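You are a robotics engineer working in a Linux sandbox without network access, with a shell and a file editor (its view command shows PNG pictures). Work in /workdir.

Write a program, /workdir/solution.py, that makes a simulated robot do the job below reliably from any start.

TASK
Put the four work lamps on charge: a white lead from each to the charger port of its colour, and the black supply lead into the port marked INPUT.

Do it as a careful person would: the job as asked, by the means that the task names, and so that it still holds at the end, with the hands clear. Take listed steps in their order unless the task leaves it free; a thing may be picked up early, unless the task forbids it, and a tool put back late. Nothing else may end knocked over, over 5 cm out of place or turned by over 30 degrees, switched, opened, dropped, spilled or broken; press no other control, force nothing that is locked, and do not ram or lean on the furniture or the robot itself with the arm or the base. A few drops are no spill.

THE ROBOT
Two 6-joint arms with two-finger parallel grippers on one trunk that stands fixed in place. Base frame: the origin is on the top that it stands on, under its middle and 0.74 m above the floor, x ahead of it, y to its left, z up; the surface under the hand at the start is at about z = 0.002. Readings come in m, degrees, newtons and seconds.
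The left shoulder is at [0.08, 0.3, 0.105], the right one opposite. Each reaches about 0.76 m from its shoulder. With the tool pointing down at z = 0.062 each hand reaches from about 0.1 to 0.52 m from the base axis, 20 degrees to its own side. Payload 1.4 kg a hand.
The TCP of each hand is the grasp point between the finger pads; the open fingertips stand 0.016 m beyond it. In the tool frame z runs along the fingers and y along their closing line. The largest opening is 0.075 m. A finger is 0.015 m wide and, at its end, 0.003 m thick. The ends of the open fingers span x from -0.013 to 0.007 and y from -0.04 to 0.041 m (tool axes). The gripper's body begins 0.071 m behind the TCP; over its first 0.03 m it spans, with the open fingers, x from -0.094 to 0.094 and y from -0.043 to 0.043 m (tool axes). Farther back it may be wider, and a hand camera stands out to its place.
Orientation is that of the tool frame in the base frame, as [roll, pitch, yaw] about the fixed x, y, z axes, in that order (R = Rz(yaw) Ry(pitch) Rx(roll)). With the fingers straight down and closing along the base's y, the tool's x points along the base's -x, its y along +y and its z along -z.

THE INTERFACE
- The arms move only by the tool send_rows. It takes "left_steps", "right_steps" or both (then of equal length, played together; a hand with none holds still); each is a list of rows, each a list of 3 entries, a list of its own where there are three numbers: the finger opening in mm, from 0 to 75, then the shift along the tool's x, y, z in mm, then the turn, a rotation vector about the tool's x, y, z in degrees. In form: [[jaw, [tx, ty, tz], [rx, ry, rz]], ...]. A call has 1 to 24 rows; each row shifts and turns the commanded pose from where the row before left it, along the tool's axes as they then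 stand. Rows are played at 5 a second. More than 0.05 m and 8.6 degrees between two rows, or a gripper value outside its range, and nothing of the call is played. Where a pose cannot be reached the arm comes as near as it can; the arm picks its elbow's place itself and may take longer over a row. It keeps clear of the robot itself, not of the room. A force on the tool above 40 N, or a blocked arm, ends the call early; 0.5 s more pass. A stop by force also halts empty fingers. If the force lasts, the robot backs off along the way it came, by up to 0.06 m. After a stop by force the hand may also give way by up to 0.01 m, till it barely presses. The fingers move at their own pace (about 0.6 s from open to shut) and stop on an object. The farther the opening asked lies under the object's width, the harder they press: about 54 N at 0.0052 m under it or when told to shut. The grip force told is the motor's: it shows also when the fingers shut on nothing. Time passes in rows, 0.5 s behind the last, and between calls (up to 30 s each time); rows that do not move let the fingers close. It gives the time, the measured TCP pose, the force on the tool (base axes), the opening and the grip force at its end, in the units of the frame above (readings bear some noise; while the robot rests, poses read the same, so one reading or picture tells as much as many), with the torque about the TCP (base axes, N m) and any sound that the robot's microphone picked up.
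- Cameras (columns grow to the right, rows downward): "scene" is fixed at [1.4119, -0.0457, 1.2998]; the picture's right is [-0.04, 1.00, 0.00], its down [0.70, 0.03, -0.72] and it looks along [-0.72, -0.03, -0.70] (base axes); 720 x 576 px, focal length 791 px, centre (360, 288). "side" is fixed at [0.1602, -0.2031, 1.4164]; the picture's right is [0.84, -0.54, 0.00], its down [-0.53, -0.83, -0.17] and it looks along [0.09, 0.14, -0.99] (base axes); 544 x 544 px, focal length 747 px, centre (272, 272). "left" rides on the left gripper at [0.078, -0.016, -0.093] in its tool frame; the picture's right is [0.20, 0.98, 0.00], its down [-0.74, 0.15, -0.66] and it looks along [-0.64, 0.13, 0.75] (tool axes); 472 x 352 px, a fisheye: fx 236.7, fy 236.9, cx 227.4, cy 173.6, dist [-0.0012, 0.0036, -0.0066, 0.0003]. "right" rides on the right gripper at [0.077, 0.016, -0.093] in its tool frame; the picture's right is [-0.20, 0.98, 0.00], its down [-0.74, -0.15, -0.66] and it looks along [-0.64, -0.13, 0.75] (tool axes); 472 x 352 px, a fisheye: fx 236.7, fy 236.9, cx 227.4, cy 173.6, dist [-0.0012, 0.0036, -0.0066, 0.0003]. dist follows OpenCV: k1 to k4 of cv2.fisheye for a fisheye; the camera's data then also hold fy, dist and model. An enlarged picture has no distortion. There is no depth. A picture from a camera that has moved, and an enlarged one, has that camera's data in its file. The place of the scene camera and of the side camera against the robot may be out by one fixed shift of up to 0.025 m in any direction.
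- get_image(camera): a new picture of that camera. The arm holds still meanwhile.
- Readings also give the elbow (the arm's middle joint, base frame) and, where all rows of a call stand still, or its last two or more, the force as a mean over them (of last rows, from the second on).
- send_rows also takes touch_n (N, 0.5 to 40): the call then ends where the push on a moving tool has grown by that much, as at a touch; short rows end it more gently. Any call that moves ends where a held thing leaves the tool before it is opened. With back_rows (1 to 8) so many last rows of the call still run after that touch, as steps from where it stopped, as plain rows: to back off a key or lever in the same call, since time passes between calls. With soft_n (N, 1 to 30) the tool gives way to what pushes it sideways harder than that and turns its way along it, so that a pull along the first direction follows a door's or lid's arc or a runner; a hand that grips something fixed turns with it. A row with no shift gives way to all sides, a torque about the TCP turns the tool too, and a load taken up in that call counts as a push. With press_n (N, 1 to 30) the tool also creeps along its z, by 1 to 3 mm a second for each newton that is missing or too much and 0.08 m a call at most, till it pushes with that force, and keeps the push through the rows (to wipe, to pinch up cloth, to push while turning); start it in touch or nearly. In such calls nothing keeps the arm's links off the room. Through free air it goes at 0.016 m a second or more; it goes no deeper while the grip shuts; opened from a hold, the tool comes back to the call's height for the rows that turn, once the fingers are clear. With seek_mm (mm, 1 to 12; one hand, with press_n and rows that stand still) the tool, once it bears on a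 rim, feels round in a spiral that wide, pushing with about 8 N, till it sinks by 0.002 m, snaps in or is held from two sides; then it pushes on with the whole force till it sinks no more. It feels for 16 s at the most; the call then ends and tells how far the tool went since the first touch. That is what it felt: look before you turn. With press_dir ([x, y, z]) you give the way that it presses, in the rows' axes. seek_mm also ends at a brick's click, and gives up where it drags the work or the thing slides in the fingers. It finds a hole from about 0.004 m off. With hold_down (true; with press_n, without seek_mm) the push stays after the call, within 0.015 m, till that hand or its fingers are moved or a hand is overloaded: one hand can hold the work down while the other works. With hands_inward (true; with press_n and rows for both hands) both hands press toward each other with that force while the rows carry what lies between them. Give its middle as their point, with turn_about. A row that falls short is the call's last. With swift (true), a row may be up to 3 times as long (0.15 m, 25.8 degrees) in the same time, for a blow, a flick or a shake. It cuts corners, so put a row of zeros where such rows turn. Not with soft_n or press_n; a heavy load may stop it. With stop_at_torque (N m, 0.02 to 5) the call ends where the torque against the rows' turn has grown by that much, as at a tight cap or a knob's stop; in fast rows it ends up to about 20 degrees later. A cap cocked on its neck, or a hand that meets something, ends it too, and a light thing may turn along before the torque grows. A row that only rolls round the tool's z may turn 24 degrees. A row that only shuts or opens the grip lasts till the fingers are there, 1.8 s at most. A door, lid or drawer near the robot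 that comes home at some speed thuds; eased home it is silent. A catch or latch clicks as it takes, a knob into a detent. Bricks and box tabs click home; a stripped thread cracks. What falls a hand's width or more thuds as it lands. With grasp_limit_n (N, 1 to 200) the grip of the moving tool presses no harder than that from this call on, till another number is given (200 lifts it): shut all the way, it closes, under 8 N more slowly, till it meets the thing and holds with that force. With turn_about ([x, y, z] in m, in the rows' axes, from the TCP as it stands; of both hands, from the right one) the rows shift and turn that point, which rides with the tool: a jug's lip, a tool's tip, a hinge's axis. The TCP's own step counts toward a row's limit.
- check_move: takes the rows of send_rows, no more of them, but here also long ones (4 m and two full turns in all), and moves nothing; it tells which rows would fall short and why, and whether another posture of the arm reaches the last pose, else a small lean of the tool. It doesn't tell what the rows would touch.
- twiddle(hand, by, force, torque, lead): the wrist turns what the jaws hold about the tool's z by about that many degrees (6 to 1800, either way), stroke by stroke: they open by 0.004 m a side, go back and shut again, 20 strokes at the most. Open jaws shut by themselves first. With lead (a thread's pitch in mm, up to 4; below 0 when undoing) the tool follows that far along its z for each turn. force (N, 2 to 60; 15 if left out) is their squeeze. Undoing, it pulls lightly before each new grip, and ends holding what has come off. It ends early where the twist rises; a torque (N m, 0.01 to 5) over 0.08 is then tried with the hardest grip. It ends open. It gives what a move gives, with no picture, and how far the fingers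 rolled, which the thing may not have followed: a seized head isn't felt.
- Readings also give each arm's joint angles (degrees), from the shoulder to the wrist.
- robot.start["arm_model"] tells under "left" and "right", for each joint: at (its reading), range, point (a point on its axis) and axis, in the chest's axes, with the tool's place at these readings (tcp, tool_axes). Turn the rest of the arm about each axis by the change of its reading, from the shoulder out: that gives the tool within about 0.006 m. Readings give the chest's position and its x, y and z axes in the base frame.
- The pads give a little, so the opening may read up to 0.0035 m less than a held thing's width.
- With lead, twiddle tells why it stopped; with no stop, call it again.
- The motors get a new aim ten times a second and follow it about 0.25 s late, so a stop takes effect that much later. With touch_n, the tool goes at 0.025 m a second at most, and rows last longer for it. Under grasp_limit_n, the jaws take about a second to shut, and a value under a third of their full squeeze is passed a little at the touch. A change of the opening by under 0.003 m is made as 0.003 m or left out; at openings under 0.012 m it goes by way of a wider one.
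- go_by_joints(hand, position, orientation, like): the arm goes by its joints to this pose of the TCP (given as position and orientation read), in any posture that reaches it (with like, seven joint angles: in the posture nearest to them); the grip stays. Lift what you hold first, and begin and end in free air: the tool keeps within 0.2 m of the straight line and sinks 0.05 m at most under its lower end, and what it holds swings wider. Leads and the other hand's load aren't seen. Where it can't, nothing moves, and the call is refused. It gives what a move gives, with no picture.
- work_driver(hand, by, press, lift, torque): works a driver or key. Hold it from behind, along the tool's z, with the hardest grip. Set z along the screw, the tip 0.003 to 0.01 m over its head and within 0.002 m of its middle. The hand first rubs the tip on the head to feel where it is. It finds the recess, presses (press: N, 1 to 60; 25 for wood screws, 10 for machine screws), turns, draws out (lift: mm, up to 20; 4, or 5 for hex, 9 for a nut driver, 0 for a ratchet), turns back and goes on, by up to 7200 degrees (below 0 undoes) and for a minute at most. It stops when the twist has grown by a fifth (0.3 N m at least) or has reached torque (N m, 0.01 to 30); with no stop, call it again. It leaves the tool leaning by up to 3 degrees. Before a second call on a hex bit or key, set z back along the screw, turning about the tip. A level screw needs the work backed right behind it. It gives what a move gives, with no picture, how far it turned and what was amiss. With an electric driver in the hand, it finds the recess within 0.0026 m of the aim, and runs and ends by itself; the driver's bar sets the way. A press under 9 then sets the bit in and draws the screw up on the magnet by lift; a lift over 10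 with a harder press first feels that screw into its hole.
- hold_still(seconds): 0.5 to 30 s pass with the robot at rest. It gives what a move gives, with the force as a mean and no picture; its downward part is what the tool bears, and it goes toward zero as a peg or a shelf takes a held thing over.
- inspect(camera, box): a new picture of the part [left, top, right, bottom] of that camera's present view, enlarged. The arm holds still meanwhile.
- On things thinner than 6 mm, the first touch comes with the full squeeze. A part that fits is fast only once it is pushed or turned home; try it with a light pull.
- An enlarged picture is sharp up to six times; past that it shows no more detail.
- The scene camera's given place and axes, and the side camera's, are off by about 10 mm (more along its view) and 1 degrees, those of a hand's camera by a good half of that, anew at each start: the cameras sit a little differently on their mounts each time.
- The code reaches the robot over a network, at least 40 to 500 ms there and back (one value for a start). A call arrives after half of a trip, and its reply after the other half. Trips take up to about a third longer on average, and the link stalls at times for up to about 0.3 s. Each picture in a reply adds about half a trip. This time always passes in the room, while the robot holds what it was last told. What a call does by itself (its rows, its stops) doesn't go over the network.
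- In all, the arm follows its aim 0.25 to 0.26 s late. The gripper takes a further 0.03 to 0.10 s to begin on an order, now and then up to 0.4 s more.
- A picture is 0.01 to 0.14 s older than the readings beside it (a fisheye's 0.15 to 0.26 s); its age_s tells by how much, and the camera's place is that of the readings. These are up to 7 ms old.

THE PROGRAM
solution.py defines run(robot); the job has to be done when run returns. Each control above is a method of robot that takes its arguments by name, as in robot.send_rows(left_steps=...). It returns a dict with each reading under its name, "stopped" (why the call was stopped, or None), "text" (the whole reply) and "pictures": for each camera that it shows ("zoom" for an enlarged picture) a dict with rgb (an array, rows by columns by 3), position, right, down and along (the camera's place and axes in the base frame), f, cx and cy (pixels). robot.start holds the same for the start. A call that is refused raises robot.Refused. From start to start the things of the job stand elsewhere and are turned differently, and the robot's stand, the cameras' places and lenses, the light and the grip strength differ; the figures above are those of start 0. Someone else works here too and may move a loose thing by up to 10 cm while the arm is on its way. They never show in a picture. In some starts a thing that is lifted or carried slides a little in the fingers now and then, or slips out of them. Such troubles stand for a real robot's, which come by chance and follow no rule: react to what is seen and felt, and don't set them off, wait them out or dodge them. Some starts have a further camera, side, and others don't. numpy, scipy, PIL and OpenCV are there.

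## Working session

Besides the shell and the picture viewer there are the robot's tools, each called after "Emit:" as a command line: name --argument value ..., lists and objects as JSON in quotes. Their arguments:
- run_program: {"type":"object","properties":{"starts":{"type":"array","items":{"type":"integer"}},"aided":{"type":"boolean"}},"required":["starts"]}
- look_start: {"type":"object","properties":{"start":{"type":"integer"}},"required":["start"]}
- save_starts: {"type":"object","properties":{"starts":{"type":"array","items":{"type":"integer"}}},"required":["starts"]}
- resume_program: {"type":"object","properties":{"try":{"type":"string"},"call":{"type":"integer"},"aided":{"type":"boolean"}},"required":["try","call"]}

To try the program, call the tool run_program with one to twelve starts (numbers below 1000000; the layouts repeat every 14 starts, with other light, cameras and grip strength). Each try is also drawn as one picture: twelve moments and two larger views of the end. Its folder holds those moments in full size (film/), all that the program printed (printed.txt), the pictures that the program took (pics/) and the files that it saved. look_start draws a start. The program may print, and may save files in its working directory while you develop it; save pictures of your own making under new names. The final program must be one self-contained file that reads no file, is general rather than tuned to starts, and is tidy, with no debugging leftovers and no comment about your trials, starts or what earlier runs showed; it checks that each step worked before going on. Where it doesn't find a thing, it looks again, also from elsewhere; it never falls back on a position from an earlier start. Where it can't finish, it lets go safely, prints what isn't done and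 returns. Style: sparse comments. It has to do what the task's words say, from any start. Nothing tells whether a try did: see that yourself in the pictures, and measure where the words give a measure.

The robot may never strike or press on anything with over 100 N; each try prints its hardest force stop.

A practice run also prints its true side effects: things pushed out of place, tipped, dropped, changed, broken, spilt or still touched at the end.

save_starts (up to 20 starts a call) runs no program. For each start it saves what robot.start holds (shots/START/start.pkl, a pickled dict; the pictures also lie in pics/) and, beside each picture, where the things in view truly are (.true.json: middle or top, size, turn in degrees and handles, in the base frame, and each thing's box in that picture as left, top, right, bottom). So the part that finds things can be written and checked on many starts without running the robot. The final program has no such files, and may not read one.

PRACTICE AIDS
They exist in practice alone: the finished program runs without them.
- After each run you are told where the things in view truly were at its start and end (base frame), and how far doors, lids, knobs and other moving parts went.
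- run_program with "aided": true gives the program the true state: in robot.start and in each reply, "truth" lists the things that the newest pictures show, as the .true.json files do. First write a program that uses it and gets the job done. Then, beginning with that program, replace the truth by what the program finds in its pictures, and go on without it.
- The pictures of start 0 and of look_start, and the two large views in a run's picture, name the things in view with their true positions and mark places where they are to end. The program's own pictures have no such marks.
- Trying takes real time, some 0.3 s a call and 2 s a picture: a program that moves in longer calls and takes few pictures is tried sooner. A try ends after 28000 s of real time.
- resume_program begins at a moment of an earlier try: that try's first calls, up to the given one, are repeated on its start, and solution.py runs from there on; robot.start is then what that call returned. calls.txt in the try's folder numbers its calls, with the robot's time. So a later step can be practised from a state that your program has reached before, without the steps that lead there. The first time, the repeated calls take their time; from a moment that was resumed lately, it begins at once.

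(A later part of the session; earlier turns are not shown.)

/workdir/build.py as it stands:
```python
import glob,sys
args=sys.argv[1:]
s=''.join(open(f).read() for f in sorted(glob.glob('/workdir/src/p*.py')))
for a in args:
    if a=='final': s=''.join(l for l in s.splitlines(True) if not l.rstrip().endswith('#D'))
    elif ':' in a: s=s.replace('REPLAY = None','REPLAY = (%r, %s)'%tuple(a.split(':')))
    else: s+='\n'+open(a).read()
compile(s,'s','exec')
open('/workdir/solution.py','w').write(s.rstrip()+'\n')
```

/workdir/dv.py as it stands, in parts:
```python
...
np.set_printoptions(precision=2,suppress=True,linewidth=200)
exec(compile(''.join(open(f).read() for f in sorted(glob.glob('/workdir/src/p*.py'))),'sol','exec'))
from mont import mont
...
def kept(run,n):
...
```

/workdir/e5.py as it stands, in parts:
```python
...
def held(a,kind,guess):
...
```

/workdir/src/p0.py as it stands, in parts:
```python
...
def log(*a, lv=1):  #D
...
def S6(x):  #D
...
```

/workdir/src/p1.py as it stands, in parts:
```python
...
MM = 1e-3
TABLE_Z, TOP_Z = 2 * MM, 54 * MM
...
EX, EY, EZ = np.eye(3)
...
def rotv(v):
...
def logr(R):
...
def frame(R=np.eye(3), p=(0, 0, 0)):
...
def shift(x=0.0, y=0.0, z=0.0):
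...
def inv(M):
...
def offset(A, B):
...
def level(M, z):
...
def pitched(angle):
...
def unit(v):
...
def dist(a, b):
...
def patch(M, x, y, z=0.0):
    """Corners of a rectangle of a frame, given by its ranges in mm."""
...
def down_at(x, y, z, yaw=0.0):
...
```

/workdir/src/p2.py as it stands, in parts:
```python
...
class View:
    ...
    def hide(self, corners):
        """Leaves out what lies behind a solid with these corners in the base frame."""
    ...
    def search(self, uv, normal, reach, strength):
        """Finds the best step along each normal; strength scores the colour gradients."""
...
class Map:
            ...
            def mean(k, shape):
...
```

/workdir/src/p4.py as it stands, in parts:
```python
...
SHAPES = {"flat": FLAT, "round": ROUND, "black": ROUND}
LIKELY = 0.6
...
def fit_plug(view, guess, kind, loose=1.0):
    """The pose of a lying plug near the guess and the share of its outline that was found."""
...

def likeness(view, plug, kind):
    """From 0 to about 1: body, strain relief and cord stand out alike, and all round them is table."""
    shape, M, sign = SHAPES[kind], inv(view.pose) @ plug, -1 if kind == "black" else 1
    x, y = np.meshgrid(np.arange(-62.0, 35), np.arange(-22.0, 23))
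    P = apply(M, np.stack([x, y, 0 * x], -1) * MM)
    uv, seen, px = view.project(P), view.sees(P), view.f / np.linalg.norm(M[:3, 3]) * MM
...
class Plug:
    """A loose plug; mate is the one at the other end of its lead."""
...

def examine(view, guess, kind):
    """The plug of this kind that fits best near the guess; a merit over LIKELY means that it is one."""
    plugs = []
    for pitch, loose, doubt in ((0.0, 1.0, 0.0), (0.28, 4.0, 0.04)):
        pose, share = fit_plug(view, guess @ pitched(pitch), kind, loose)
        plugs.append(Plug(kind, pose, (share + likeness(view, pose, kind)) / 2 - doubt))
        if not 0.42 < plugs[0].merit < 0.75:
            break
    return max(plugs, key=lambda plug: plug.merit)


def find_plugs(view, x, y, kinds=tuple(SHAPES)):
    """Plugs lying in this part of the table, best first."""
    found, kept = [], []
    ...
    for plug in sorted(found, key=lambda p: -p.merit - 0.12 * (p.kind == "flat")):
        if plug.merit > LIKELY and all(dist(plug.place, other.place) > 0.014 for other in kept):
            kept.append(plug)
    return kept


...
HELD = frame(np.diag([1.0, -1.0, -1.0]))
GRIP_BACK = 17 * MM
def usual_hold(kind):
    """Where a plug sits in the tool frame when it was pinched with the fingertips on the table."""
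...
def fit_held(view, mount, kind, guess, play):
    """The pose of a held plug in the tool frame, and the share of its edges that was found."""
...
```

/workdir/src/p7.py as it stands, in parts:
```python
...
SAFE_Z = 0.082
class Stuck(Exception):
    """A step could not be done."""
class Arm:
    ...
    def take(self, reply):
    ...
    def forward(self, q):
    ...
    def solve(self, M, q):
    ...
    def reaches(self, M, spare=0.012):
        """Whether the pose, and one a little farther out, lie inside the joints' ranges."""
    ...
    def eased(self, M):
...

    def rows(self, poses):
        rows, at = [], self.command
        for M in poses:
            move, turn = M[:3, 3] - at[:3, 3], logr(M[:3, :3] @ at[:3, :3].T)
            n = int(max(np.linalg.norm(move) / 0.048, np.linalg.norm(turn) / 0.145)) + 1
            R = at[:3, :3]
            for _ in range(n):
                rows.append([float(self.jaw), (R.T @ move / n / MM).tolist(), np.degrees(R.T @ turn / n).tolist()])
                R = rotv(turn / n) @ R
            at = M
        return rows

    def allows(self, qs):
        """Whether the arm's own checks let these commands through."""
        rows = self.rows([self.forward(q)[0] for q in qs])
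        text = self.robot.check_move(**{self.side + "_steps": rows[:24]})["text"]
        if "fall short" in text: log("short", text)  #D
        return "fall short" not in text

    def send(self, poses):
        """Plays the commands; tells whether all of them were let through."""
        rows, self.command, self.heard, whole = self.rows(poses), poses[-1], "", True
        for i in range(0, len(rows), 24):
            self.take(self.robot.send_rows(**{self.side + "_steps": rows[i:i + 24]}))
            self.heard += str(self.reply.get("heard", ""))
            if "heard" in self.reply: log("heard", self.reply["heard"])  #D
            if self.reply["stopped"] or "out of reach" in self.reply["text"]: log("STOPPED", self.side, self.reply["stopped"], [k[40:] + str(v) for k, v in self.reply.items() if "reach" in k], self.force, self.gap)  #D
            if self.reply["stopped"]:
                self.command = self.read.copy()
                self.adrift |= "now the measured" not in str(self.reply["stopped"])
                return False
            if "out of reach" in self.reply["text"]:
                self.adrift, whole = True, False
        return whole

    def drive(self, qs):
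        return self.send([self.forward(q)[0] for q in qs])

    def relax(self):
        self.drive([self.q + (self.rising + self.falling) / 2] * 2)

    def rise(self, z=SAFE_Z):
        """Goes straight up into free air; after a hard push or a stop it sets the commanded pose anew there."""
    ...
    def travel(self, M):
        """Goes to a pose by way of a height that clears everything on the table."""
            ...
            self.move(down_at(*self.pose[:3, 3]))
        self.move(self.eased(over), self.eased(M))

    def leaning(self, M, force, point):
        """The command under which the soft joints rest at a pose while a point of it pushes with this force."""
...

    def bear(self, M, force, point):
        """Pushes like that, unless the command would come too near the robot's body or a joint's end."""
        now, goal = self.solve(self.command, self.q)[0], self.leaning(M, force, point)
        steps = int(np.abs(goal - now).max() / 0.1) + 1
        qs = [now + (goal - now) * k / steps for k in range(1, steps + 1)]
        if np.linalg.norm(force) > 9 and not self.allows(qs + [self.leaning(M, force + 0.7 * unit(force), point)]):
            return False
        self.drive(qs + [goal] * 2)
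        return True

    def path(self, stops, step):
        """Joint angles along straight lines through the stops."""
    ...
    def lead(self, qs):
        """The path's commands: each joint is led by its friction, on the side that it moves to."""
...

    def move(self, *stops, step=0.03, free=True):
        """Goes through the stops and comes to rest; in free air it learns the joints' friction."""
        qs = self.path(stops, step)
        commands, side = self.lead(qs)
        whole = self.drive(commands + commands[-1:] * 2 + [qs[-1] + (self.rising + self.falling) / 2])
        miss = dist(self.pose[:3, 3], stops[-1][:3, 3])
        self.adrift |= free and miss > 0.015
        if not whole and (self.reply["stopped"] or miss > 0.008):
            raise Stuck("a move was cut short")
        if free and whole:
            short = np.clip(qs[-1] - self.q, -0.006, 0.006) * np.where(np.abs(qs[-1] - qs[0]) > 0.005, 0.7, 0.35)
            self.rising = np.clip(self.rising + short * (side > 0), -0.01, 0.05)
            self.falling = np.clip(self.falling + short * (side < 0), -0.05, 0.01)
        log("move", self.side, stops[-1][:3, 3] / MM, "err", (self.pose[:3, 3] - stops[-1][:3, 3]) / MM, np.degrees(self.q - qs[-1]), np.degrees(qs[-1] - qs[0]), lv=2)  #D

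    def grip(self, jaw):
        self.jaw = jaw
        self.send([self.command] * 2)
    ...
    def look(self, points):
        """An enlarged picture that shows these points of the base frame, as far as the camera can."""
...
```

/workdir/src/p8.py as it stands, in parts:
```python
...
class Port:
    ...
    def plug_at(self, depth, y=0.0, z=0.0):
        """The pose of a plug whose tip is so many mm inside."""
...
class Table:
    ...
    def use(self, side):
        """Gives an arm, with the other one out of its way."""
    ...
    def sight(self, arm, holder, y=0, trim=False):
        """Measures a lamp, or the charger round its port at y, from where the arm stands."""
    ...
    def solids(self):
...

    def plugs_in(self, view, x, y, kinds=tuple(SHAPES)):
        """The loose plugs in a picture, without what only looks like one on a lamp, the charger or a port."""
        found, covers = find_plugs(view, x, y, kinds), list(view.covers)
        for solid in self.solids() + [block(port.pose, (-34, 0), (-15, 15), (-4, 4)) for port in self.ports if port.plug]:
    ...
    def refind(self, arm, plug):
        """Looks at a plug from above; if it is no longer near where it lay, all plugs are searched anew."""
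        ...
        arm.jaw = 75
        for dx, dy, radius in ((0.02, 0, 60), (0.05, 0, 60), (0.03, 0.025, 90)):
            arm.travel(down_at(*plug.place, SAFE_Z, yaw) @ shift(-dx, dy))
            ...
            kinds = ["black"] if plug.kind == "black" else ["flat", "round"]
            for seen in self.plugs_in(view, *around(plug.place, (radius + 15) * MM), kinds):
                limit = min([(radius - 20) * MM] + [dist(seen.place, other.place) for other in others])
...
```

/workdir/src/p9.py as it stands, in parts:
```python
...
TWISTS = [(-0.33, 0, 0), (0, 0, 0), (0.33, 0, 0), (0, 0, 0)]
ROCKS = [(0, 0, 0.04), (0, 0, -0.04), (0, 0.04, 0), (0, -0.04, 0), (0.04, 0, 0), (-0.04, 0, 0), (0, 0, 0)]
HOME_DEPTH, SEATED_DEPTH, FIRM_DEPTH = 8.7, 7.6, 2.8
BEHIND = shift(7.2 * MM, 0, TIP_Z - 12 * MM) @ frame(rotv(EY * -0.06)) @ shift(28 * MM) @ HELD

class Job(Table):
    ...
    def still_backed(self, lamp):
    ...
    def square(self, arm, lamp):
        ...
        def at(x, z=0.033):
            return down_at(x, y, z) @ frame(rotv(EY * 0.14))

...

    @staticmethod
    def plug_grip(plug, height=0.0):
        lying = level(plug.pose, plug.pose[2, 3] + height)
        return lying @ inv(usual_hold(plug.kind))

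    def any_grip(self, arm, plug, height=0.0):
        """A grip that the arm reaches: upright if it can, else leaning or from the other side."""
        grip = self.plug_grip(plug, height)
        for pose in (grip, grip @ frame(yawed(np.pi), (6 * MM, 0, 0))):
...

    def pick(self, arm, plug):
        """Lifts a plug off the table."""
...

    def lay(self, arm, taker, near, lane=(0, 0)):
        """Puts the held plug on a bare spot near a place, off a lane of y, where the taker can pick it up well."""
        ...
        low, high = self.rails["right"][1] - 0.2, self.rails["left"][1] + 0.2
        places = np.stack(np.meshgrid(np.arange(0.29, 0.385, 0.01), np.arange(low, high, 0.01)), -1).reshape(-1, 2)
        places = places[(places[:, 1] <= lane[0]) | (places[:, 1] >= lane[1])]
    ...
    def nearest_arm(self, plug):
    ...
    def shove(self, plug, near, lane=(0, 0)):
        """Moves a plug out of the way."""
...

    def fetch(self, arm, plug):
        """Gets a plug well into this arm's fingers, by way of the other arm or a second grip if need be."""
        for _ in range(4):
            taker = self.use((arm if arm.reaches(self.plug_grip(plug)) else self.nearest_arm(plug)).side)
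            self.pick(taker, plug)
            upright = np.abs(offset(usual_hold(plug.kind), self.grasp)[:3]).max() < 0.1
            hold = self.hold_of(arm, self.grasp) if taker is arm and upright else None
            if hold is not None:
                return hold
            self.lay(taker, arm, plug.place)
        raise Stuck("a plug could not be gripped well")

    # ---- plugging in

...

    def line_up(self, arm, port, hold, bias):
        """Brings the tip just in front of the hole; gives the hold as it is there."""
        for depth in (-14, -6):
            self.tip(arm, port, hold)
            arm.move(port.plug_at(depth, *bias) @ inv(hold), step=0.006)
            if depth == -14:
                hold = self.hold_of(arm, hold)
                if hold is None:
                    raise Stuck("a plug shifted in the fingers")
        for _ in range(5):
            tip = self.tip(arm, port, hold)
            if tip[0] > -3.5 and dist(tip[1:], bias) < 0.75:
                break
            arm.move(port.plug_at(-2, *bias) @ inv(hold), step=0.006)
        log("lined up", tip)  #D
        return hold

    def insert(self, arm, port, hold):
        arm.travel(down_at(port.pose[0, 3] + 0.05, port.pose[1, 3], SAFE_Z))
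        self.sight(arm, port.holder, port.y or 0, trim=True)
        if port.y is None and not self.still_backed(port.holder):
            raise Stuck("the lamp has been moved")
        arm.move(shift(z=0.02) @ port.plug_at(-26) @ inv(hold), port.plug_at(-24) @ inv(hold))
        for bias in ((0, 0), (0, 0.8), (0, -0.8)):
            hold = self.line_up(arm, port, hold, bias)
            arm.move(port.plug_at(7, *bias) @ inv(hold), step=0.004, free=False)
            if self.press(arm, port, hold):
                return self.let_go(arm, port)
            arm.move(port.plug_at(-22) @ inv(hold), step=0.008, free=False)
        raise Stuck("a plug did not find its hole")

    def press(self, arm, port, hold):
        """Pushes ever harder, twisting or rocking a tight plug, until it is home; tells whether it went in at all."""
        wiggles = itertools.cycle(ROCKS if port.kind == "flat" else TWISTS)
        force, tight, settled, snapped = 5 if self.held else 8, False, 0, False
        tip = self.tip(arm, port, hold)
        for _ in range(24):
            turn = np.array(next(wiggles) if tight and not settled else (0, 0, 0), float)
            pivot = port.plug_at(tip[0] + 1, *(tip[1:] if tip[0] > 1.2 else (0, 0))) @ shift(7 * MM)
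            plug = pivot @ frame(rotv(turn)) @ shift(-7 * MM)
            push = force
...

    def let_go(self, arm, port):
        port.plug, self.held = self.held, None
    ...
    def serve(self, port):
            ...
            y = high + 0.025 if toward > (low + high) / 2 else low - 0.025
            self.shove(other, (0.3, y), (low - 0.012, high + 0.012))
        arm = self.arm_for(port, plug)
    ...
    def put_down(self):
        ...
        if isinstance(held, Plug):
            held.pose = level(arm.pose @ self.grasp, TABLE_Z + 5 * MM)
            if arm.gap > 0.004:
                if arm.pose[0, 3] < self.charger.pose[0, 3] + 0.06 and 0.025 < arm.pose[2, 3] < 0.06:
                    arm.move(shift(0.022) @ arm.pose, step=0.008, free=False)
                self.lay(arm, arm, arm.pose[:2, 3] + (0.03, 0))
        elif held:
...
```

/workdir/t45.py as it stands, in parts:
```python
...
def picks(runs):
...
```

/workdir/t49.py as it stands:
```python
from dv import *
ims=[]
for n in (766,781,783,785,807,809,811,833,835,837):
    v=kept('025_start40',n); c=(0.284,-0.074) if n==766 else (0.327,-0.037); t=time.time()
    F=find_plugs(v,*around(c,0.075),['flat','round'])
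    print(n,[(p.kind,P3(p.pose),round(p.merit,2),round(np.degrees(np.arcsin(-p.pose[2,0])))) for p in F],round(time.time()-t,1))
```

View /workdir/v/a.png

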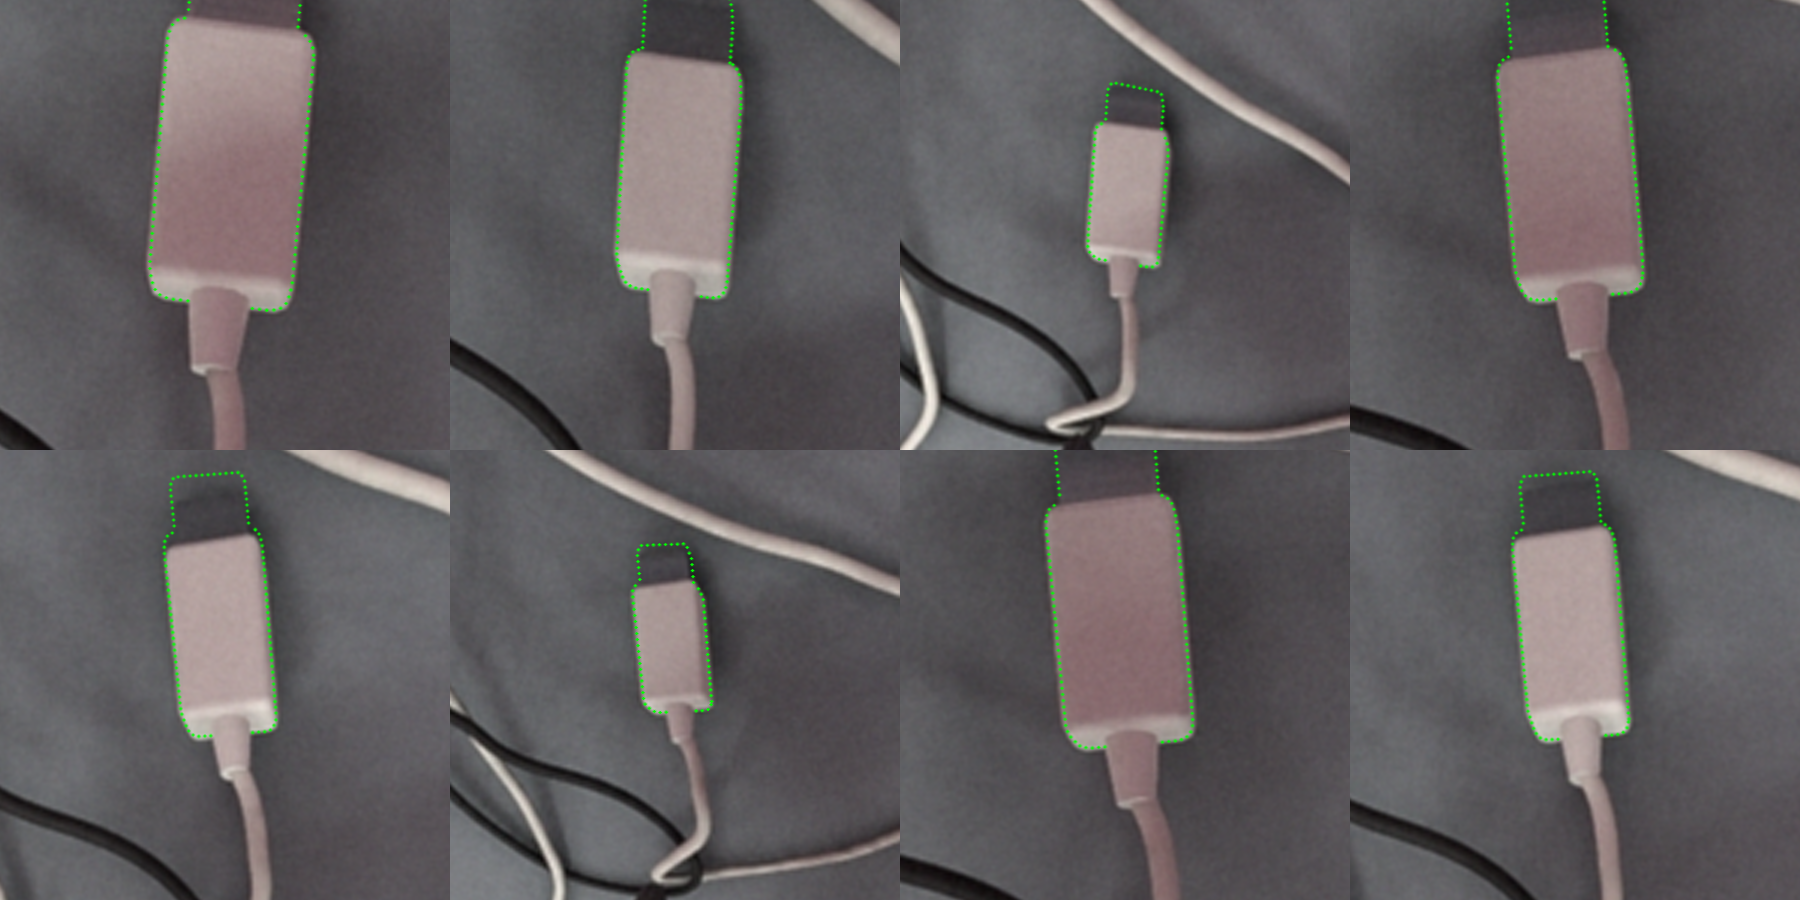

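```bash
cd /workdir && cat > sub.py <<'E'
def sub(f,a,b,n=1):
    f='/workdir/src/'+f+'.py'; s=open(f).read(); assert s.count(a)>=1,(f,a); assert n!=1 or s.count(a)==1,(f,a,s.count(a)); open(f,'w').write(s.replace(a,b))
def between(f,a,b,new):
    f='/workdir/src/'+f+'.py'; s=open(f).read(); assert s.count(a)==1,(f,a,s.count(a)); i=s.index(a); j=s.index(b,i+1); open(f,'w').write(s[:i]+new+s[j:])
E
python - <<'E'
from sub import *
between('p4','def examine(','def find_plugs(','''def examine(view, guess, kind):
    """The plug of this kind that fits best near the guess; a merit over LIKELY means that it is one."""
    plugs = []
    for pitch, loose, doubt in ((0.0, 1.0, 0.0), (0.4, 4.0, 0.03)):
        pose, share = fit_plug(view, guess @ pitched(pitch), kind, loose)
        alike = likeness(view, pose, kind)
        plugs.append(Plug(kind, pose, (share + alike) / 2 - doubt))
        if share > 0.78 or alike < 0.36:
            break
    return max(plugs, key=lambda plug: plug.merit)


''')
sub('p4','def find_plugs(view, x, y, kinds=tuple(SHAPES)):','def find_plugs(view, x, y, kinds=tuple(SHAPES), least=LIKELY):')
sub('p4','if plug.merit > LIKELY and all','if plug.merit > least and all')
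sub('p8','def plugs_in(self, view, x, y, kinds=tuple(SHAPES)):','def plugs_in(self, view, x, y, kinds=tuple(SHAPES), least=LIKELY):')
sub('p8','find_plugs(view, x, y, kinds), list','find_plugs(view, x, y, kinds, least), list')
sub('p8','for dx, dy, radius in ((0.02, 0, 60), (0.05, 0, 60), (0.03, 0.025, 90)):','for dx, dy, radius, least in ((0.02, 0, 60, LIKELY), (0.05, 0, 60, LIKELY), (0.03, 0.025, 90, LIKELY - 0.07)):')
sub('p8','(radius + 15) * MM), kinds):','(radius + 15) * MM), kinds, least):')

between('p7','    def rows(self, poses):','    def drive(self, qs):','''    def rows(self, poses):
        """The rows from the command through these poses, and the pose after each row."""
        rows, stops = [], [self.command]
        for M in poses:
            at = stops[-1]
            move, turn = M[:3, 3] - at[:3, 3], logr(M[:3, :3] @ at[:3, :3].T)
            n = int(max(np.linalg.norm(move) / 0.048, np.linalg.norm(turn) / 0.145)) + 1
            for k in range(1, n + 1):
                R = stops[-1][:3, :3]
                rows.append([float(self.jaw), (R.T @ move / n / MM).tolist(), np.degrees(R.T @ turn / n).tolist()])
                stops.append(frame(rotv(turn * k / n) @ at[:3, :3], at[:3, 3] + move * k / n))
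        return rows, stops[1:]

    def allows(self, qs):
        """Whether the arm's own checks let these commands through."""
        rows = self.rows([self.forward(q)[0] for q in qs])[0]
        text = self.robot.check_move(**{self.side + "_steps": rows[:24]})["text"]
        if "fall short" in text: log("short", text)  #D
        return "fall short" not in text

    def send(self, poses):
        """Plays the commands; tells whether all of them were let through."""
        (rows, stops), self.heard = self.rows(poses), ""
        for first in range(0, len(rows), 24):
            self.take(self.robot.send_rows(**{self.side + "_steps": rows[first:first + 24]}))
            self.heard += str(self.reply.get("heard", ""))
            if "heard" in self.reply: log("heard", self.reply["heard"])  #D
            if self.reply["stopped"] or "out of reach" in self.reply["text"]: log("STOPPED", self.side, self.reply["stopped"], [k[40:] + str(v) for k, v in self.reply.items() if "reach" in k], self.force, self.gap)  #D
            if self.reply["stopped"]:
                self.command = self.read.copy()
                self.adrift |= "now the measured" not in str(self.reply["stopped"])
                return False
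            short = re.search(r"out of reach.*?row (\\d+)", self.reply["text"])
            if short:
                self.command, self.adrift = stops[first + int(short[1]) - 1], True
                return False
        self.command = stops[-1]
        return True

''')
between('p7','    def relax(self):','    def rise(','''    def glide(self, goal):
        """Commands in small steps of the joints from the present one to this one."""
        now = self.solve(self.command, self.q)[0]
        steps = int(np.abs(goal - now).max() / 0.1) + 1
        return [now + (goal - now) * k / steps for k in range(1, steps + 1)]

    def relax(self):
        for _ in range(3):
            goal = self.q + (self.rising + self.falling) / 2
            if self.drive(self.glide(goal) + [goal]):
                return

''')
between('p7','    def bear(self','    def path(','''    def bear(self, M, force, point):
        """Pushes like that, unless the command would come too near the robot's body or a joint's end."""
        qs = self.glide(self.leaning(M, force, point))
        if not self.allows(qs + [self.leaning(M, force + 0.7 * unit(force), point)]):
            return False
        self.drive(qs + qs[-1:] * 2)
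        return True

''')
between('p7','    def move(self','    def grip(','''    def move(self, *stops, step=0.03, free=True):
        """Goes through the stops and gives by how much it missed; in free air it learns the joints' friction."""
        qs = self.path(stops, step)
        commands, side = self.lead(qs)
        whole = self.drive(commands + commands[-1:] * 2 + [qs[-1] + (self.rising + self.falling) / 2])
        miss, twist = np.linalg.norm(offset(self.pose, stops[-1]).reshape(2, 3), axis=1)[::-1]
        self.adrift |= bool(miss > (0.015 if free else 0.02) or twist > 0.12)
        if not whole and (self.reply["stopped"] or miss > 0.008):
            raise Stuck("a move was cut short")
        if free and whole and miss < 0.015:
            short = np.clip(qs[-1] - self.q, -0.006, 0.006) * np.where(np.abs(qs[-1] - qs[0]) > 0.005, 0.7, 0.35)
            self.rising = np.clip(self.rising + short * (side > 0), -0.01, 0.05)
            self.falling = np.clip(self.falling + short * (side < 0), -0.05, 0.01)
        log("move", self.side, stops[-1][:3, 3] / MM, "err", (self.pose[:3, 3] - stops[-1][:3, 3]) / MM, np.degrees(self.q - qs[-1]), np.degrees(qs[-1] - qs[0]), lv=2)  #D
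        return miss

''')
sub('p7','        self.move(self.eased(over), self.eased(M))','        return self.move(self.eased(over), self.eased(M))')
E
python t49.py
python - <<'E'
import glob,re,numpy as np
np.set_printoptions(precision=1,suppress=True,linewidth=200)
R=[]
for r in sorted(glob.glob('/workdir/runs/025_start*')):
    L=open(r+'/log.txt').read().splitlines()
    for i,l in enumerate(L):
        if ' move ' in l and 'err' in l:
            e=np.linalg.norm([float(x) for x in re.findall(r'-?\d+\.?\d*',l.split('err')[1].split(']')[0])])
            if e>12: print(r[-7:],l[:110], L[i+1][10:60])
E
```

```text
766 [('flat', '(284 -74 8, 169)', np.float64(0.76), 21)] 1.3
781 [('flat', '(318 -39 8, 162)', np.float64(0.66), 33)] 1.2
783 [('flat', '(318 -39 7, 161)', np.float64(0.66), 31)] 1.6
785 [('flat', '(320 -41 5, 159)', np.float64(0.6), 26)] 1.0
807 [('flat', '(318 -40 8, 162)', np.float64(0.69), 36)] 1.2
809 [('flat', '(316 -38 10, 161)', np.float64(0.61), 29)] 1.5
811 [] 1.1
833 [('flat', '(319 -40 7, 161)', np.float64(0.67), 30)] 0.8
835 [('flat', '(317 -39 6, 161)', np.float64(0.69), 31)] 1.4
837 [] 1.3
start28    .  67.3  32 move right [ 207.47 -381.56   33.  ] err [17.33 -4.84 -0.77] [ 0.25 -0.42 -0.62 -3.34 -0.24 -0.  pushed [ 224.8  -386.4    32.23] [ 1.5  0.9 -0.4]
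start28    .  88.0  42 move left [212.38  90.58  33.  ] err [16.12 -3.68 -2.38] [-0.94 -0.27 -0.17 -3.12  1.33 -0.65]   pushed [228.5   86.9   30.62] [ 3.2  0.6 -0.1]
start28    . 109.0  52 move right [ 207.47 -255.15   33.  ] err [18.03  1.85 -3.09] [-0.07  0.23 -0.62 -3.59  0.54 -0.  pushed [ 225.5  -253.3    29.91] [ 2.8  0.2 -0.2]
start28    . 231.2  95 move left [212.38 207.88  33.  ] err [16.12 -3.78 -2.58] [-0.17 -0.17 -0.48 -3.27  0.81 -0.  ]   pushed [228.5  204.1   30.42] [ 2.2  0.1 -0.6]
start29    .  49.8  27 move left [204.7 187.1  33. ] err [19.9 -4.8 -1.8] [-0.71  0.01 -0.58 -3.94  0.75 -0.82] [ 4.5   pushed [224.6 182.3  31.2] [ 3.8  0.8 -0.8]
start29    .  68.6  37 move right [ 206.12 -388.28   33.  ] err [19.28 -6.32 -1.23] [-0.1  -0.32 -0.64 -3.9  -0.73 -0.  pushed [ 225.4  -394.6    31.77] [ 1.1 -0.4 -0.2]
start29    .  87.3  47 move left [204.7   82.88  33.  ] err [17.4  -8.38 -2.49] [-0.43  0.2  -0.51 -3.68  1.57 -0.16]   pushed [222.1   74.5   30.51] [ 3.5  0.8 -0.1]
start29    . 106.6  57 move right [ 206.12 -265.13   33.  ] err [19.28  2.63 -1.26] [ 0.03  0.23 -1.02 -3.34  0.23  0.  pushed [ 225.4  -262.5    31.74] [3.4 1.9 0.9]
start32    .  61.0  30 move right [ 207.23 -488.29   33.  ] err [15.57 -9.01  0.17] [ 0.32 -0.19 -0.64 -3.32 -0.61  0.  pushed [ 222.8  -497.3    33.17] [ 3.3  0.1 -0.2]
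start32    .  82.1  40 move left [210.85  -9.85  33.  ] err [15.85 -5.05 -4.44] [-0.69  1.05 -1.28 -1.77  2.06  0.  ]   pushed [226.7  -14.9   28.56] [ 6.2 -3.9  0.7]
start32    . 101.9  50 move right [ 207.23 -375.89   33.  ] err [18.77 -3.71 -0.24] [ 0.18 -0.44 -0.68 -3.5  -0.63  0.  pushed [ 226.   -379.6    32.76] [ 0.   0.2 -0.7]
start32    . 278.6 127 move left [210.85 110.96  33.  ] err [16.75 -7.96  0.7 ] [-0.5  -0.   -1.15 -2.69  0.92 -0.28]   pushed [227.6 103.   33.7] [ 4.8 -1.6  1.2]
start32    . 431.6 252 move right [ 223.1  -387.5    58.69] err [ -1.1 -10.2 -10. ] [-11.03  13.97  -3.76   6.96 -11.5  STOPPED right None ['ar as the arm canrow 2 (row 
start32    . 440.2 258 move right [ 220.11 -377.53  100.  ] err [ -1.51   1.33 -26.51] [-2.81  1.13  5.1  -5.   -5.     259 pic 259 right settle/visit/sight
start32    . 442.5 260 move right [ 218.6 -376.2   82. ] err [ -2.8   -6.9  -21.38] [-2.55  1.16  4.02 -4.27 -1.74 -7.  262 move right [ 344.7  -315.59   82.  ] err [-1.
start34    .  59.3  32 move right [ 205.94 -374.43   33.  ] err [20.56 -3.47 -3.03] [ 0.42 -0.05 -0.66 -4.03 -0.82  0.  pushed [ 226.5  -377.9    29.97] [ 2.3 -1.2 -2.5]
start34    .  77.5  42 move left [213.67  91.75  33.  ] err [15.23 -2.25 -1.96] [-0.58  0.07 -0.55 -2.3   2.09 -0.44]   pushed [228.9   89.5   31.04] [ 2.3  0.3 -1.3]
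start34    .  95.7  52 move right [ 205.94 -255.81   33.  ] err [19.26  1.91 -0.51] [-0.06 -0.31 -1.04 -3.15  0.58  0.  pushed [ 225.2  -253.9    32.49] [ 2.9 -0.2  0.9]
start34    . 204.8  94 move left [213.67 213.31  33.  ] err [15.43 -4.81 -0.32] [-0.05 -0.51 -0.56 -2.97  0.42 -0.05]   pushed [229.1  208.5   32.68] [ 1.1  0.8 -0.4]
start36    .  48.0  27 move left [202.   200.83  33.  ] err [22.6  -5.43  0.62] [-0.33 -0.76 -0.68 -4.31  1.09 -0.5 ]   pushed [224.6  195.4   33.62] [1.9 1.2 0.3]
start36    .  65.9  37 move right [ 207.78 -390.19   33.  ] err [16.22 -4.41 -2.45] [ 0.2   0.1  -0.4  -3.47 -0.53 -0.  pushed [ 224.   -394.6    30.55] [ 3.5  0.4 -1.3]
start36    .  84.8  47 move left [202.    80.05  33.  ] err [19.3  -5.85 -3.  ] [-0.72  0.24 -0.49 -3.57  2.17 -0.32]   pushed [221.3  74.2  30. ] [ 4.4 -0.4 -0.8]
start36    . 103.4  57 move right [ 207.78 -265.68   33.  ] err [17.42  2.08 -0.92] [-0.09  0.11 -0.85 -3.07  0.18  0.  pushed [ 225.2  -263.6    32.08] [ 3.3  0.6 -0.1]
start39    .  53.5  30 move right [ 205.21 -370.97   33.  ] err [21.49 -4.93 -3.63] [ 0.12 -0.19 -0.68 -4.42 -0.37  0.  pushed [ 226.7  -375.9    29.37] [ 2.6  0.8 -0.5]
start39    .  71.2  40 move left [206.05 107.44  33.  ] err [20.05 -8.44 -3.3 ] [-0.41  0.07 -0.77 -3.99  1.77  0.04]   pushed [226.1  99.   29.7] [ 2.3  0.6 -0.4]
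start39    .  88.6  50 move right [ 205.21 -260.78   33.  ] err [21.69  3.28 -2.99] [ 0.12 -0.15 -0.89 -4.08  0.57  0.  pushed [ 226.9  -257.5    30.01] [ 4.9  0.8 -0.2]
start39    . 197.1  92 move left [206.05 195.7   33.  ] err [19.55 -5.3  -0.43] [-0.32 -0.48 -0.95 -3.38  0.85  0.02]   pushed [225.6  190.4   32.57] [4.6 0.6 0.9]
start40    .  43.0  27 move left [201.98 208.33  33.  ] err [27.02 -5.93 -1.72] [-0.79 -0.03 -1.3  -4.7   1.04 -0.45]   pushed [229.   202.4   31.28] [3.2 0.7 1.3]
start40    .  59.3  37 move right [ 209.94 -383.54   33.  ] err [15.56 -3.36 -2.88] [ 0.2   0.05 -0.55 -3.12 -0.47 -0.  pushed [ 225.5  -386.9    30.12] [ 1.8 -1.5  0.4]
start40    .  76.4  47 move left [201.98  87.48  33.  ] err [22.02 -9.78 -2.23] [-0.59  0.24 -1.12 -3.98  2.07 -0.79]   pushed [224.    77.7   30.77] [ 6.  -0.6  0. ]
start40    .  92.5  57 move right [ 209.94 -251.89   33.  ] err [16.26  3.19 -3.05] [ 0.12  0.18 -0.65 -3.21  0.4  -0.  pushed [ 226.2  -248.7    29.95] [2.5 0.4 0. ]
start40    . 415.0 353 move right [ 273.74 -150.8    82.  ] err [-2.94 22.1  -1.47] [ 1.56  0.97 -0.55 -1.79 -4.56 -0.  354 pic 354 right serve/insert/sight
start40    . 417.1 355 move right [ 273.4  -153.16   39.05] err [-6.4  15.36  1.54] [ 1.02  0.24 -0.32 -0.36 -4.21 -0.  356 pic 356 right line_up/tip/sight
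start40    . 419.4 357 move right [ 263.53 -152.2    38.9 ] err [ 0.57 13.3   3.2 ] [ 0.18 -0.19 -0.5  -1.14 -3.67 -0.  358 pic 358 right insert/line_up/hold_of
start40    . 426.7 363 move right [ 345.  -131.4  100. ] err [-36.2  29.5  -7.6] [ 2.73  1.27  2.15  1.75 -9.36  1.77]  364 pic 364 right attempt/put_down/lay
start40    . 430.1 366 move right [ 310.  -161.4   33. ] err [-21.9  28.    3.8] [ 1.61  0.24  0.16  1.32 -9.04  1.31]  367 move right [ 310.  -161.4   18. ] err [-21.2 
start40    . 432.6 367 move right [ 310.  -161.4   18. ] err [-21.2  28.6   8.6] [ 1.58 -0.82  0.21  1.34 -9.27  0.93]  369 move right [ 290.6 -135.9   82. ] err [-5.   
start41    .  59.6  30 move right [ 210.31 -388.18   33.  ] err [17.19 -3.72 -1.34] [ 0.26 -0.39 -0.54 -3.36 -0.58  0.  pushed [ 227.5  -391.9    31.66] [2.3 0.  0.1]
start41    .  79.0  40 move left [203.51 103.09  33.  ] err [ 20.79 -10.99  -3.02] [-0.46  0.24 -0.89 -4.36  1.3  -0.1  pushed [224.3   92.1   29.98] [ 4.8  0.2 -1. ]
start41    .  98.2  50 move right [ 210.31 -268.01   33.  ] err [17.29  1.41 -1.58] [ 0.04  0.03 -0.8  -3.09  0.63  0.  pushed [ 227.6  -266.6    31.42] [ 2.8 -0.1 -1.2]
start41    . 213.2  92 move left [203.51 200.43  33.  ] err [21.69 -6.83 -1.11] [-0.09 -0.22 -1.05 -3.96  0.86 -0.02]   pushed [225.2  193.6   31.89] [3.6 0.5 0.5]
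start41    . 387.8 244 move right [ 240.8 -250.5   61.3] err [15.1  4.7  1.3] [-4.05  3.96 -2.81  0.12 -7.2  -3.77] [   245 move right [ 255.9 -245.8   82. ] err [18.3  
start41    . 389.4 245 move right [ 255.9 -245.8   82. ] err [18.3  1.   5.5] [-4.17  3.88 -3.59  0.94 -7.02 -4.  ] [-  247 move right [ 224.96 -263.33  100.  ] err [-1.
```

```bash
cd /workdir && python - <<'E'
from sub import *
sub('p7','(0.015 if free else 0.02)','(0.015 if free else 0.03)')
sub('p9','@ frame(rotv(EY * -0.06)) @','@ pitched(-0.06) @')
sub('p9','@ frame(rotv(EY * 0.14))','@ pitched(0.14)')
between('p9','    @staticmethod\n    def plug_grip','    def any_grip','''    @staticmethod
    def plug_grip(plug, height=0.0):
        """The fingers lean with a plug whose tail is lifted."""
        middle = plug.pose @ shift(-GRIP_BACK)
        lean = pitched(np.clip(-np.arcsin(middle[2, 0]), -0.1, 0.22))
        return level(middle, middle[2, 3] + height) @ lean @ shift(GRIP_BACK) @ inv(usual_hold(plug.kind))

''')
between('p9','    def pick(self','    def lay(','''    def hover(self, arm, plug):
        """Brings the open fingers just over a plug, and measures it from there."""
        arm.jaw = SHAPES[plug.kind].width / MM + 11
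        arm.travel(self.any_grip(arm, plug, 0.02))
        for attempt in range(4):
            view = arm.look(patch(plug.pose, (-40, 18), (-17, 17)))
            for solid in self.solids():
                view.hide(solid)
            pose, share = fit_close(view, plug)
            log("hover", S6(offset(np.eye(4), inv(arm.pose) @ pose @ HELD)), pose[2, 3] / MM, share, np.degrees(-pose[2, 0]))  #D
            if share < 0.5:
                if attempt:
                    raise Stuck("a plug cannot be made out")
                return
            plug.pose = pose
            if abs(offset(self.any_grip(arm, plug), arm.pose)[4]) < 2.5 * MM:
                return
            arm.move(self.any_grip(arm, plug, 0.016), step=0.01)

    def pick(self, arm, plug):
        """Lifts a plug. The fingers narrow above the height of a cord, so as to pinch none that lies beside it."""
        self.refind(arm, plug)
        self.hover(arm, plug)
        grip = self.any_grip(arm, plug)
        for _ in range(3):
            arm.move(shift(z=6.5 * MM) @ grip, step=0.008)
            log("snug", (arm.pose[:3, 3] - grip[:3, 3]) / MM)  #D
            if abs(arm.pose[2, 3] - grip[2, 3] - 6.5 * MM) < 1.5 * MM:
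                break
        arm.grip(SHAPES[plug.kind].width / MM + 1.2)
        arm.move(shift(z=-5 * MM) @ grip, step=0.008, free=False)
        arm.grip(0)
        log("gap", arm.gap / MM, arm.force, (arm.pose[:3, 3] - grip[:3, 3]) / MM)  #D
        if arm.gap < 0.0055:
            raise Stuck("the fingers missed a plug")
        self.held, self.grasp = plug, inv(shift(z=arm.pose[2, 3] - grip[2, 3]) @ grip) @ plug.pose
        arm.move(shift(z=0.012) @ arm.pose, self.any_grip(arm, plug, 0.055), step=0.012, free=False)

    def hold_of(self, arm, guess, droop=0.33):
        """Measures how the plug sits in the fingers; None unless it sits well enough to be pushed in."""
        kind = self.held.kind
        if arm.gap < 0.004:
            raise Stuck("a plug slipped out")
        view = arm.look(patch(arm.pose @ guess, (-20, 18), (-14, 14)))
        for solid in self.solids():
            view.hide(solid[4:])
        hold, share = fit_held(view, arm.mount, kind, guess, 0.003)
        off = offset(usual_hold(kind) @ shift(-GRIP_BACK), hold @ shift(-GRIP_BACK))
        log("hold", kind, S6(off), share, arm.gap / MM)  #D
        good = (share > 0.6 and abs(arm.gap + 1.5 * MM - SHAPES[kind].width) < 1.5 * MM
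                and abs(off[3]) < 6 * MM and -2.8 * MM < off[5] < 8 * MM and -0.14 < off[1] < droop)
        return hold if good else None

''')
sub('p9','np.arange(0.29, 0.385, 0.01)','np.arange(0.31, 0.385, 0.01)')
sub('p9','self.shove(other, (0.3, y)','self.shove(other, (0.31, y)')
between('p9','    def fetch(self','    # ---- plugging in','''    def fetch(self, arm, plug):
        """Gets a plug well into this arm's fingers, by way of the other arm or a second grip if need be."""
        for droop in (0.14, 0.2, 0.3, 0.3):
            taker = self.use((arm if arm.reaches(self.plug_grip(plug)) else self.nearest_arm(plug)).side)
            self.pick(taker, plug)
            upright = (np.abs(offset(usual_hold(plug.kind), self.grasp)[:3]) < (0.1, droop, 0.1)).all()
            hold = self.hold_of(arm, self.grasp, droop) if taker is arm and upright else None
            if hold is not None:
                return hold
            self.lay(taker, arm, plug.place)
        raise Stuck("a plug could not be gripped well")

''')
between('p9','    def line_up(','    def let_go(','''    def line_up(self, arm, port, hold, bias):
        """Brings the tip just in front of the hole; gives the hold as it is there."""
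        hold = self.hold_of(arm, hold)
        if hold is None:
            raise Stuck("a plug shifted in the fingers")
        for depth in (-14, -6):
            self.tip(arm, port, hold)
            arm.move(port.plug_at(depth, *bias) @ inv(hold), step=0.006)
        for _ in range(5):
            tip = self.tip(arm, port, hold)
            if tip[0] > -3.5 and dist(tip[1:], bias) < 0.75:
                break
            arm.move(port.plug_at(-2, *bias) @ inv(hold), step=0.006)
        log("lined up", tip)  #D
        return hold

    def insert(self, arm, port, hold):
        miss = arm.travel(down_at(port.pose[0, 3] + 0.05, port.pose[1, 3], SAFE_Z))
        self.sight(arm, port.holder, port.y or 0, trim=True)
        if port.y is None and not self.still_backed(port.holder):
            raise Stuck("the lamp has been moved")
        ready = port.plug_at(-24) @ inv(hold)
        if min(miss, arm.move(shift(0.002, z=0.02) @ ready, ready)) > 0.012:
            raise Stuck("a cord holds the plug back")
        for bias in ((0, 0), (0, 0.8), (0, -0.8)):
            hold = self.line_up(arm, port, hold, bias)
            arm.move(port.plug_at(7, *bias) @ inv(hold), step=0.004, free=False)
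            if self.press(arm, port, hold):
                return self.let_go(arm, port)
            arm.move(port.plug_at(-24) @ inv(hold), step=0.008, free=False)
        raise Stuck("a plug did not find its hole")

    @staticmethod
    def push(arm, port, hold, tip, force, turn):
        """One push, with as much of the force and of the turn as the arm can give there; gives that force or 0."""
        pivot = port.plug_at(tip[0] + 1, *(tip[1:] if tip[0] > 1.2 else (0, 0))) @ shift(7 * MM)
        forces = (force, force - 3) if turn.any() else np.arange(force, 2, -1.5)
        for part, force in itertools.product((1, 0.5) if turn.any() else (0,), forces):
            plug = pivot @ frame(rotv(part * turn)) @ shift(-7 * MM)
            if arm.bear(plug @ inv(hold), force * port.pose[:3, 0], plug[:3, 3]):
                return force
        return 0

    def press(self, arm, port, hold):
        """Pushes ever harder, twisting or rocking a tight plug, until it is home; tells whether it went in at all."""
        wiggles = itertools.cycle(ROCKS if port.kind == "flat" else TWISTS)
        force, tight, settled, snapped = 5 if self.held else 8, False, 0, False
        tip = self.tip(arm, port, hold)
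        for _ in range(24):
            turn = np.array(next(wiggles) if tight and not settled else (0, 0, 0), float)
            given = self.push(arm, port, hold, tip, force, turn)
            if not given and turn.any():
                continue
            tight |= given < force
            force = force if turn.any() else given
            snapped |= "snap" in arm.heard
            before, tip = tip[0], self.tip(arm, port, hold)
            log("push", "%.0f" % given, turn, tip, arm.force)  #D
            if not given or (force >= 11 and tip[0] < 1.2):
                break
            if snapped or tip[0] > HOME_DEPTH:
                settled += 1
                if not turn.any() and (snapped and tip[0] > HOME_DEPTH or settled > 2):
                    break
            if tip[0] - before < (0.5 if tight else 1.6):
                force = min(force + 3, given + 4.5, 32)
                tight |= force > (14 if port.kind != "flat" else 17 if self.held else 23)
                if tight and not settled and port.kind == "flat" and self.held and tip[0] > FIRM_DEPTH + 0.7:
                    break
        arm.relax()
        arm.adrift = True
        return snapped or tip[0] > 2

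''')
sub('p9','''            held.pose = level(arm.pose @ self.grasp, TABLE_Z + 5 * MM)
''','''            origin, held.pose = held.place, level(arm.pose @ self.grasp, TABLE_Z + 5 * MM)
''')
sub('p9','self.lay(arm, arm, arm.pose[:2, 3] + (0.03, 0))','self.lay(arm, arm, origin)')
sub('p4','def likeness(','''def fit_close(view, plug):
    """Like fit_plug, from just above a plug that may also lie with its tail lifted."""
    fits = []
    for guess in (plug.pose, level(plug.pose, plug.pose[2, 3]) @ pitched(0.25)):
        fits += [fit_plug(view, guess @ shift(y=dy * MM), plug.kind, 4.0) for dy in (0, -4, 4)]
        pose, share = max(fits, key=lambda fit: fit[1])
        if share > 0.9:
            break
    return pose, share


def likeness(''')
E
cat > t51.py <<'E'
from t45 import *
from multiprocessing import Pool
cv2.setNumThreads(1)
def job(p):
    v=kept(p['run'],p['hover']); old=v.pose@inv(v.d['mount'])@p['rel']; g=p['pose'].copy()
    M,s=fit_close(v,Plug(p['kind'],g))
    return [p['hold'][1],np.degrees(np.arcsin(-M[2,0])),s,*(offset(old,M)[3:]*1000)]
if __name__=='__main__':
    P=[p for p in picks(['021','022','025']) if 'hold' in p and 'hover' in p]
    res=np.array(Pool(2).map(job,P))
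    for p,r in zip(P,res):
        if abs(r[0]-r[1])>2.5 or r[2]<0.8 or np.abs(r[3:]).max()>1.5: print(p['run'],p['hover'],p['kind'],r)
    ok=np.abs(res[:,0])<3
    for k in ('flat','round','black'):
        s=ok&np.array([p['kind']==k for p in P]); print(k,s.sum(),res[s].mean(0),res[s].std(0))
E
python t51.py
```

```text
021_start2 438 flat [-0.18 -0.73  0.66 -0.04 -0.   -0.08]
022_start37 265 flat [ 0.31  2.19  0.3   0.36 -0.16 -0.62]
025_start28 107 black [-0.31  5.13  0.68  0.64 -0.43  2.39]
025_start40 379 flat [ 8.72 12.78  1.   -0.04  0.02 -0.21]
025_start40 441 flat [16.18 12.65  0.95 -0.03 -0.16  1.42]
025_start40 485 flat [16.89 15.88  0.93  0.43 -0.53  2.84]
025_start40 768 flat [15.18 13.36  0.98  1.55 -1.18  7.89]
flat 60 [-0.16 -0.16  0.97  0.02 -0.   -0.01] [0.9  0.86 0.1  0.09 0.02 0.08]
round 68 [ 0.34  0.01  0.94  0.   -0.    0.  ] [0.44 0.38 0.03 0.01 0.   0.02]
black 16 [ 0.34  0.37  0.92  0.04 -0.03  0.15] [0.56 1.37 0.07 0.18 0.11 0.61]
```

```bash
cd /workdir && python build.py
```

```text
(no output)
```

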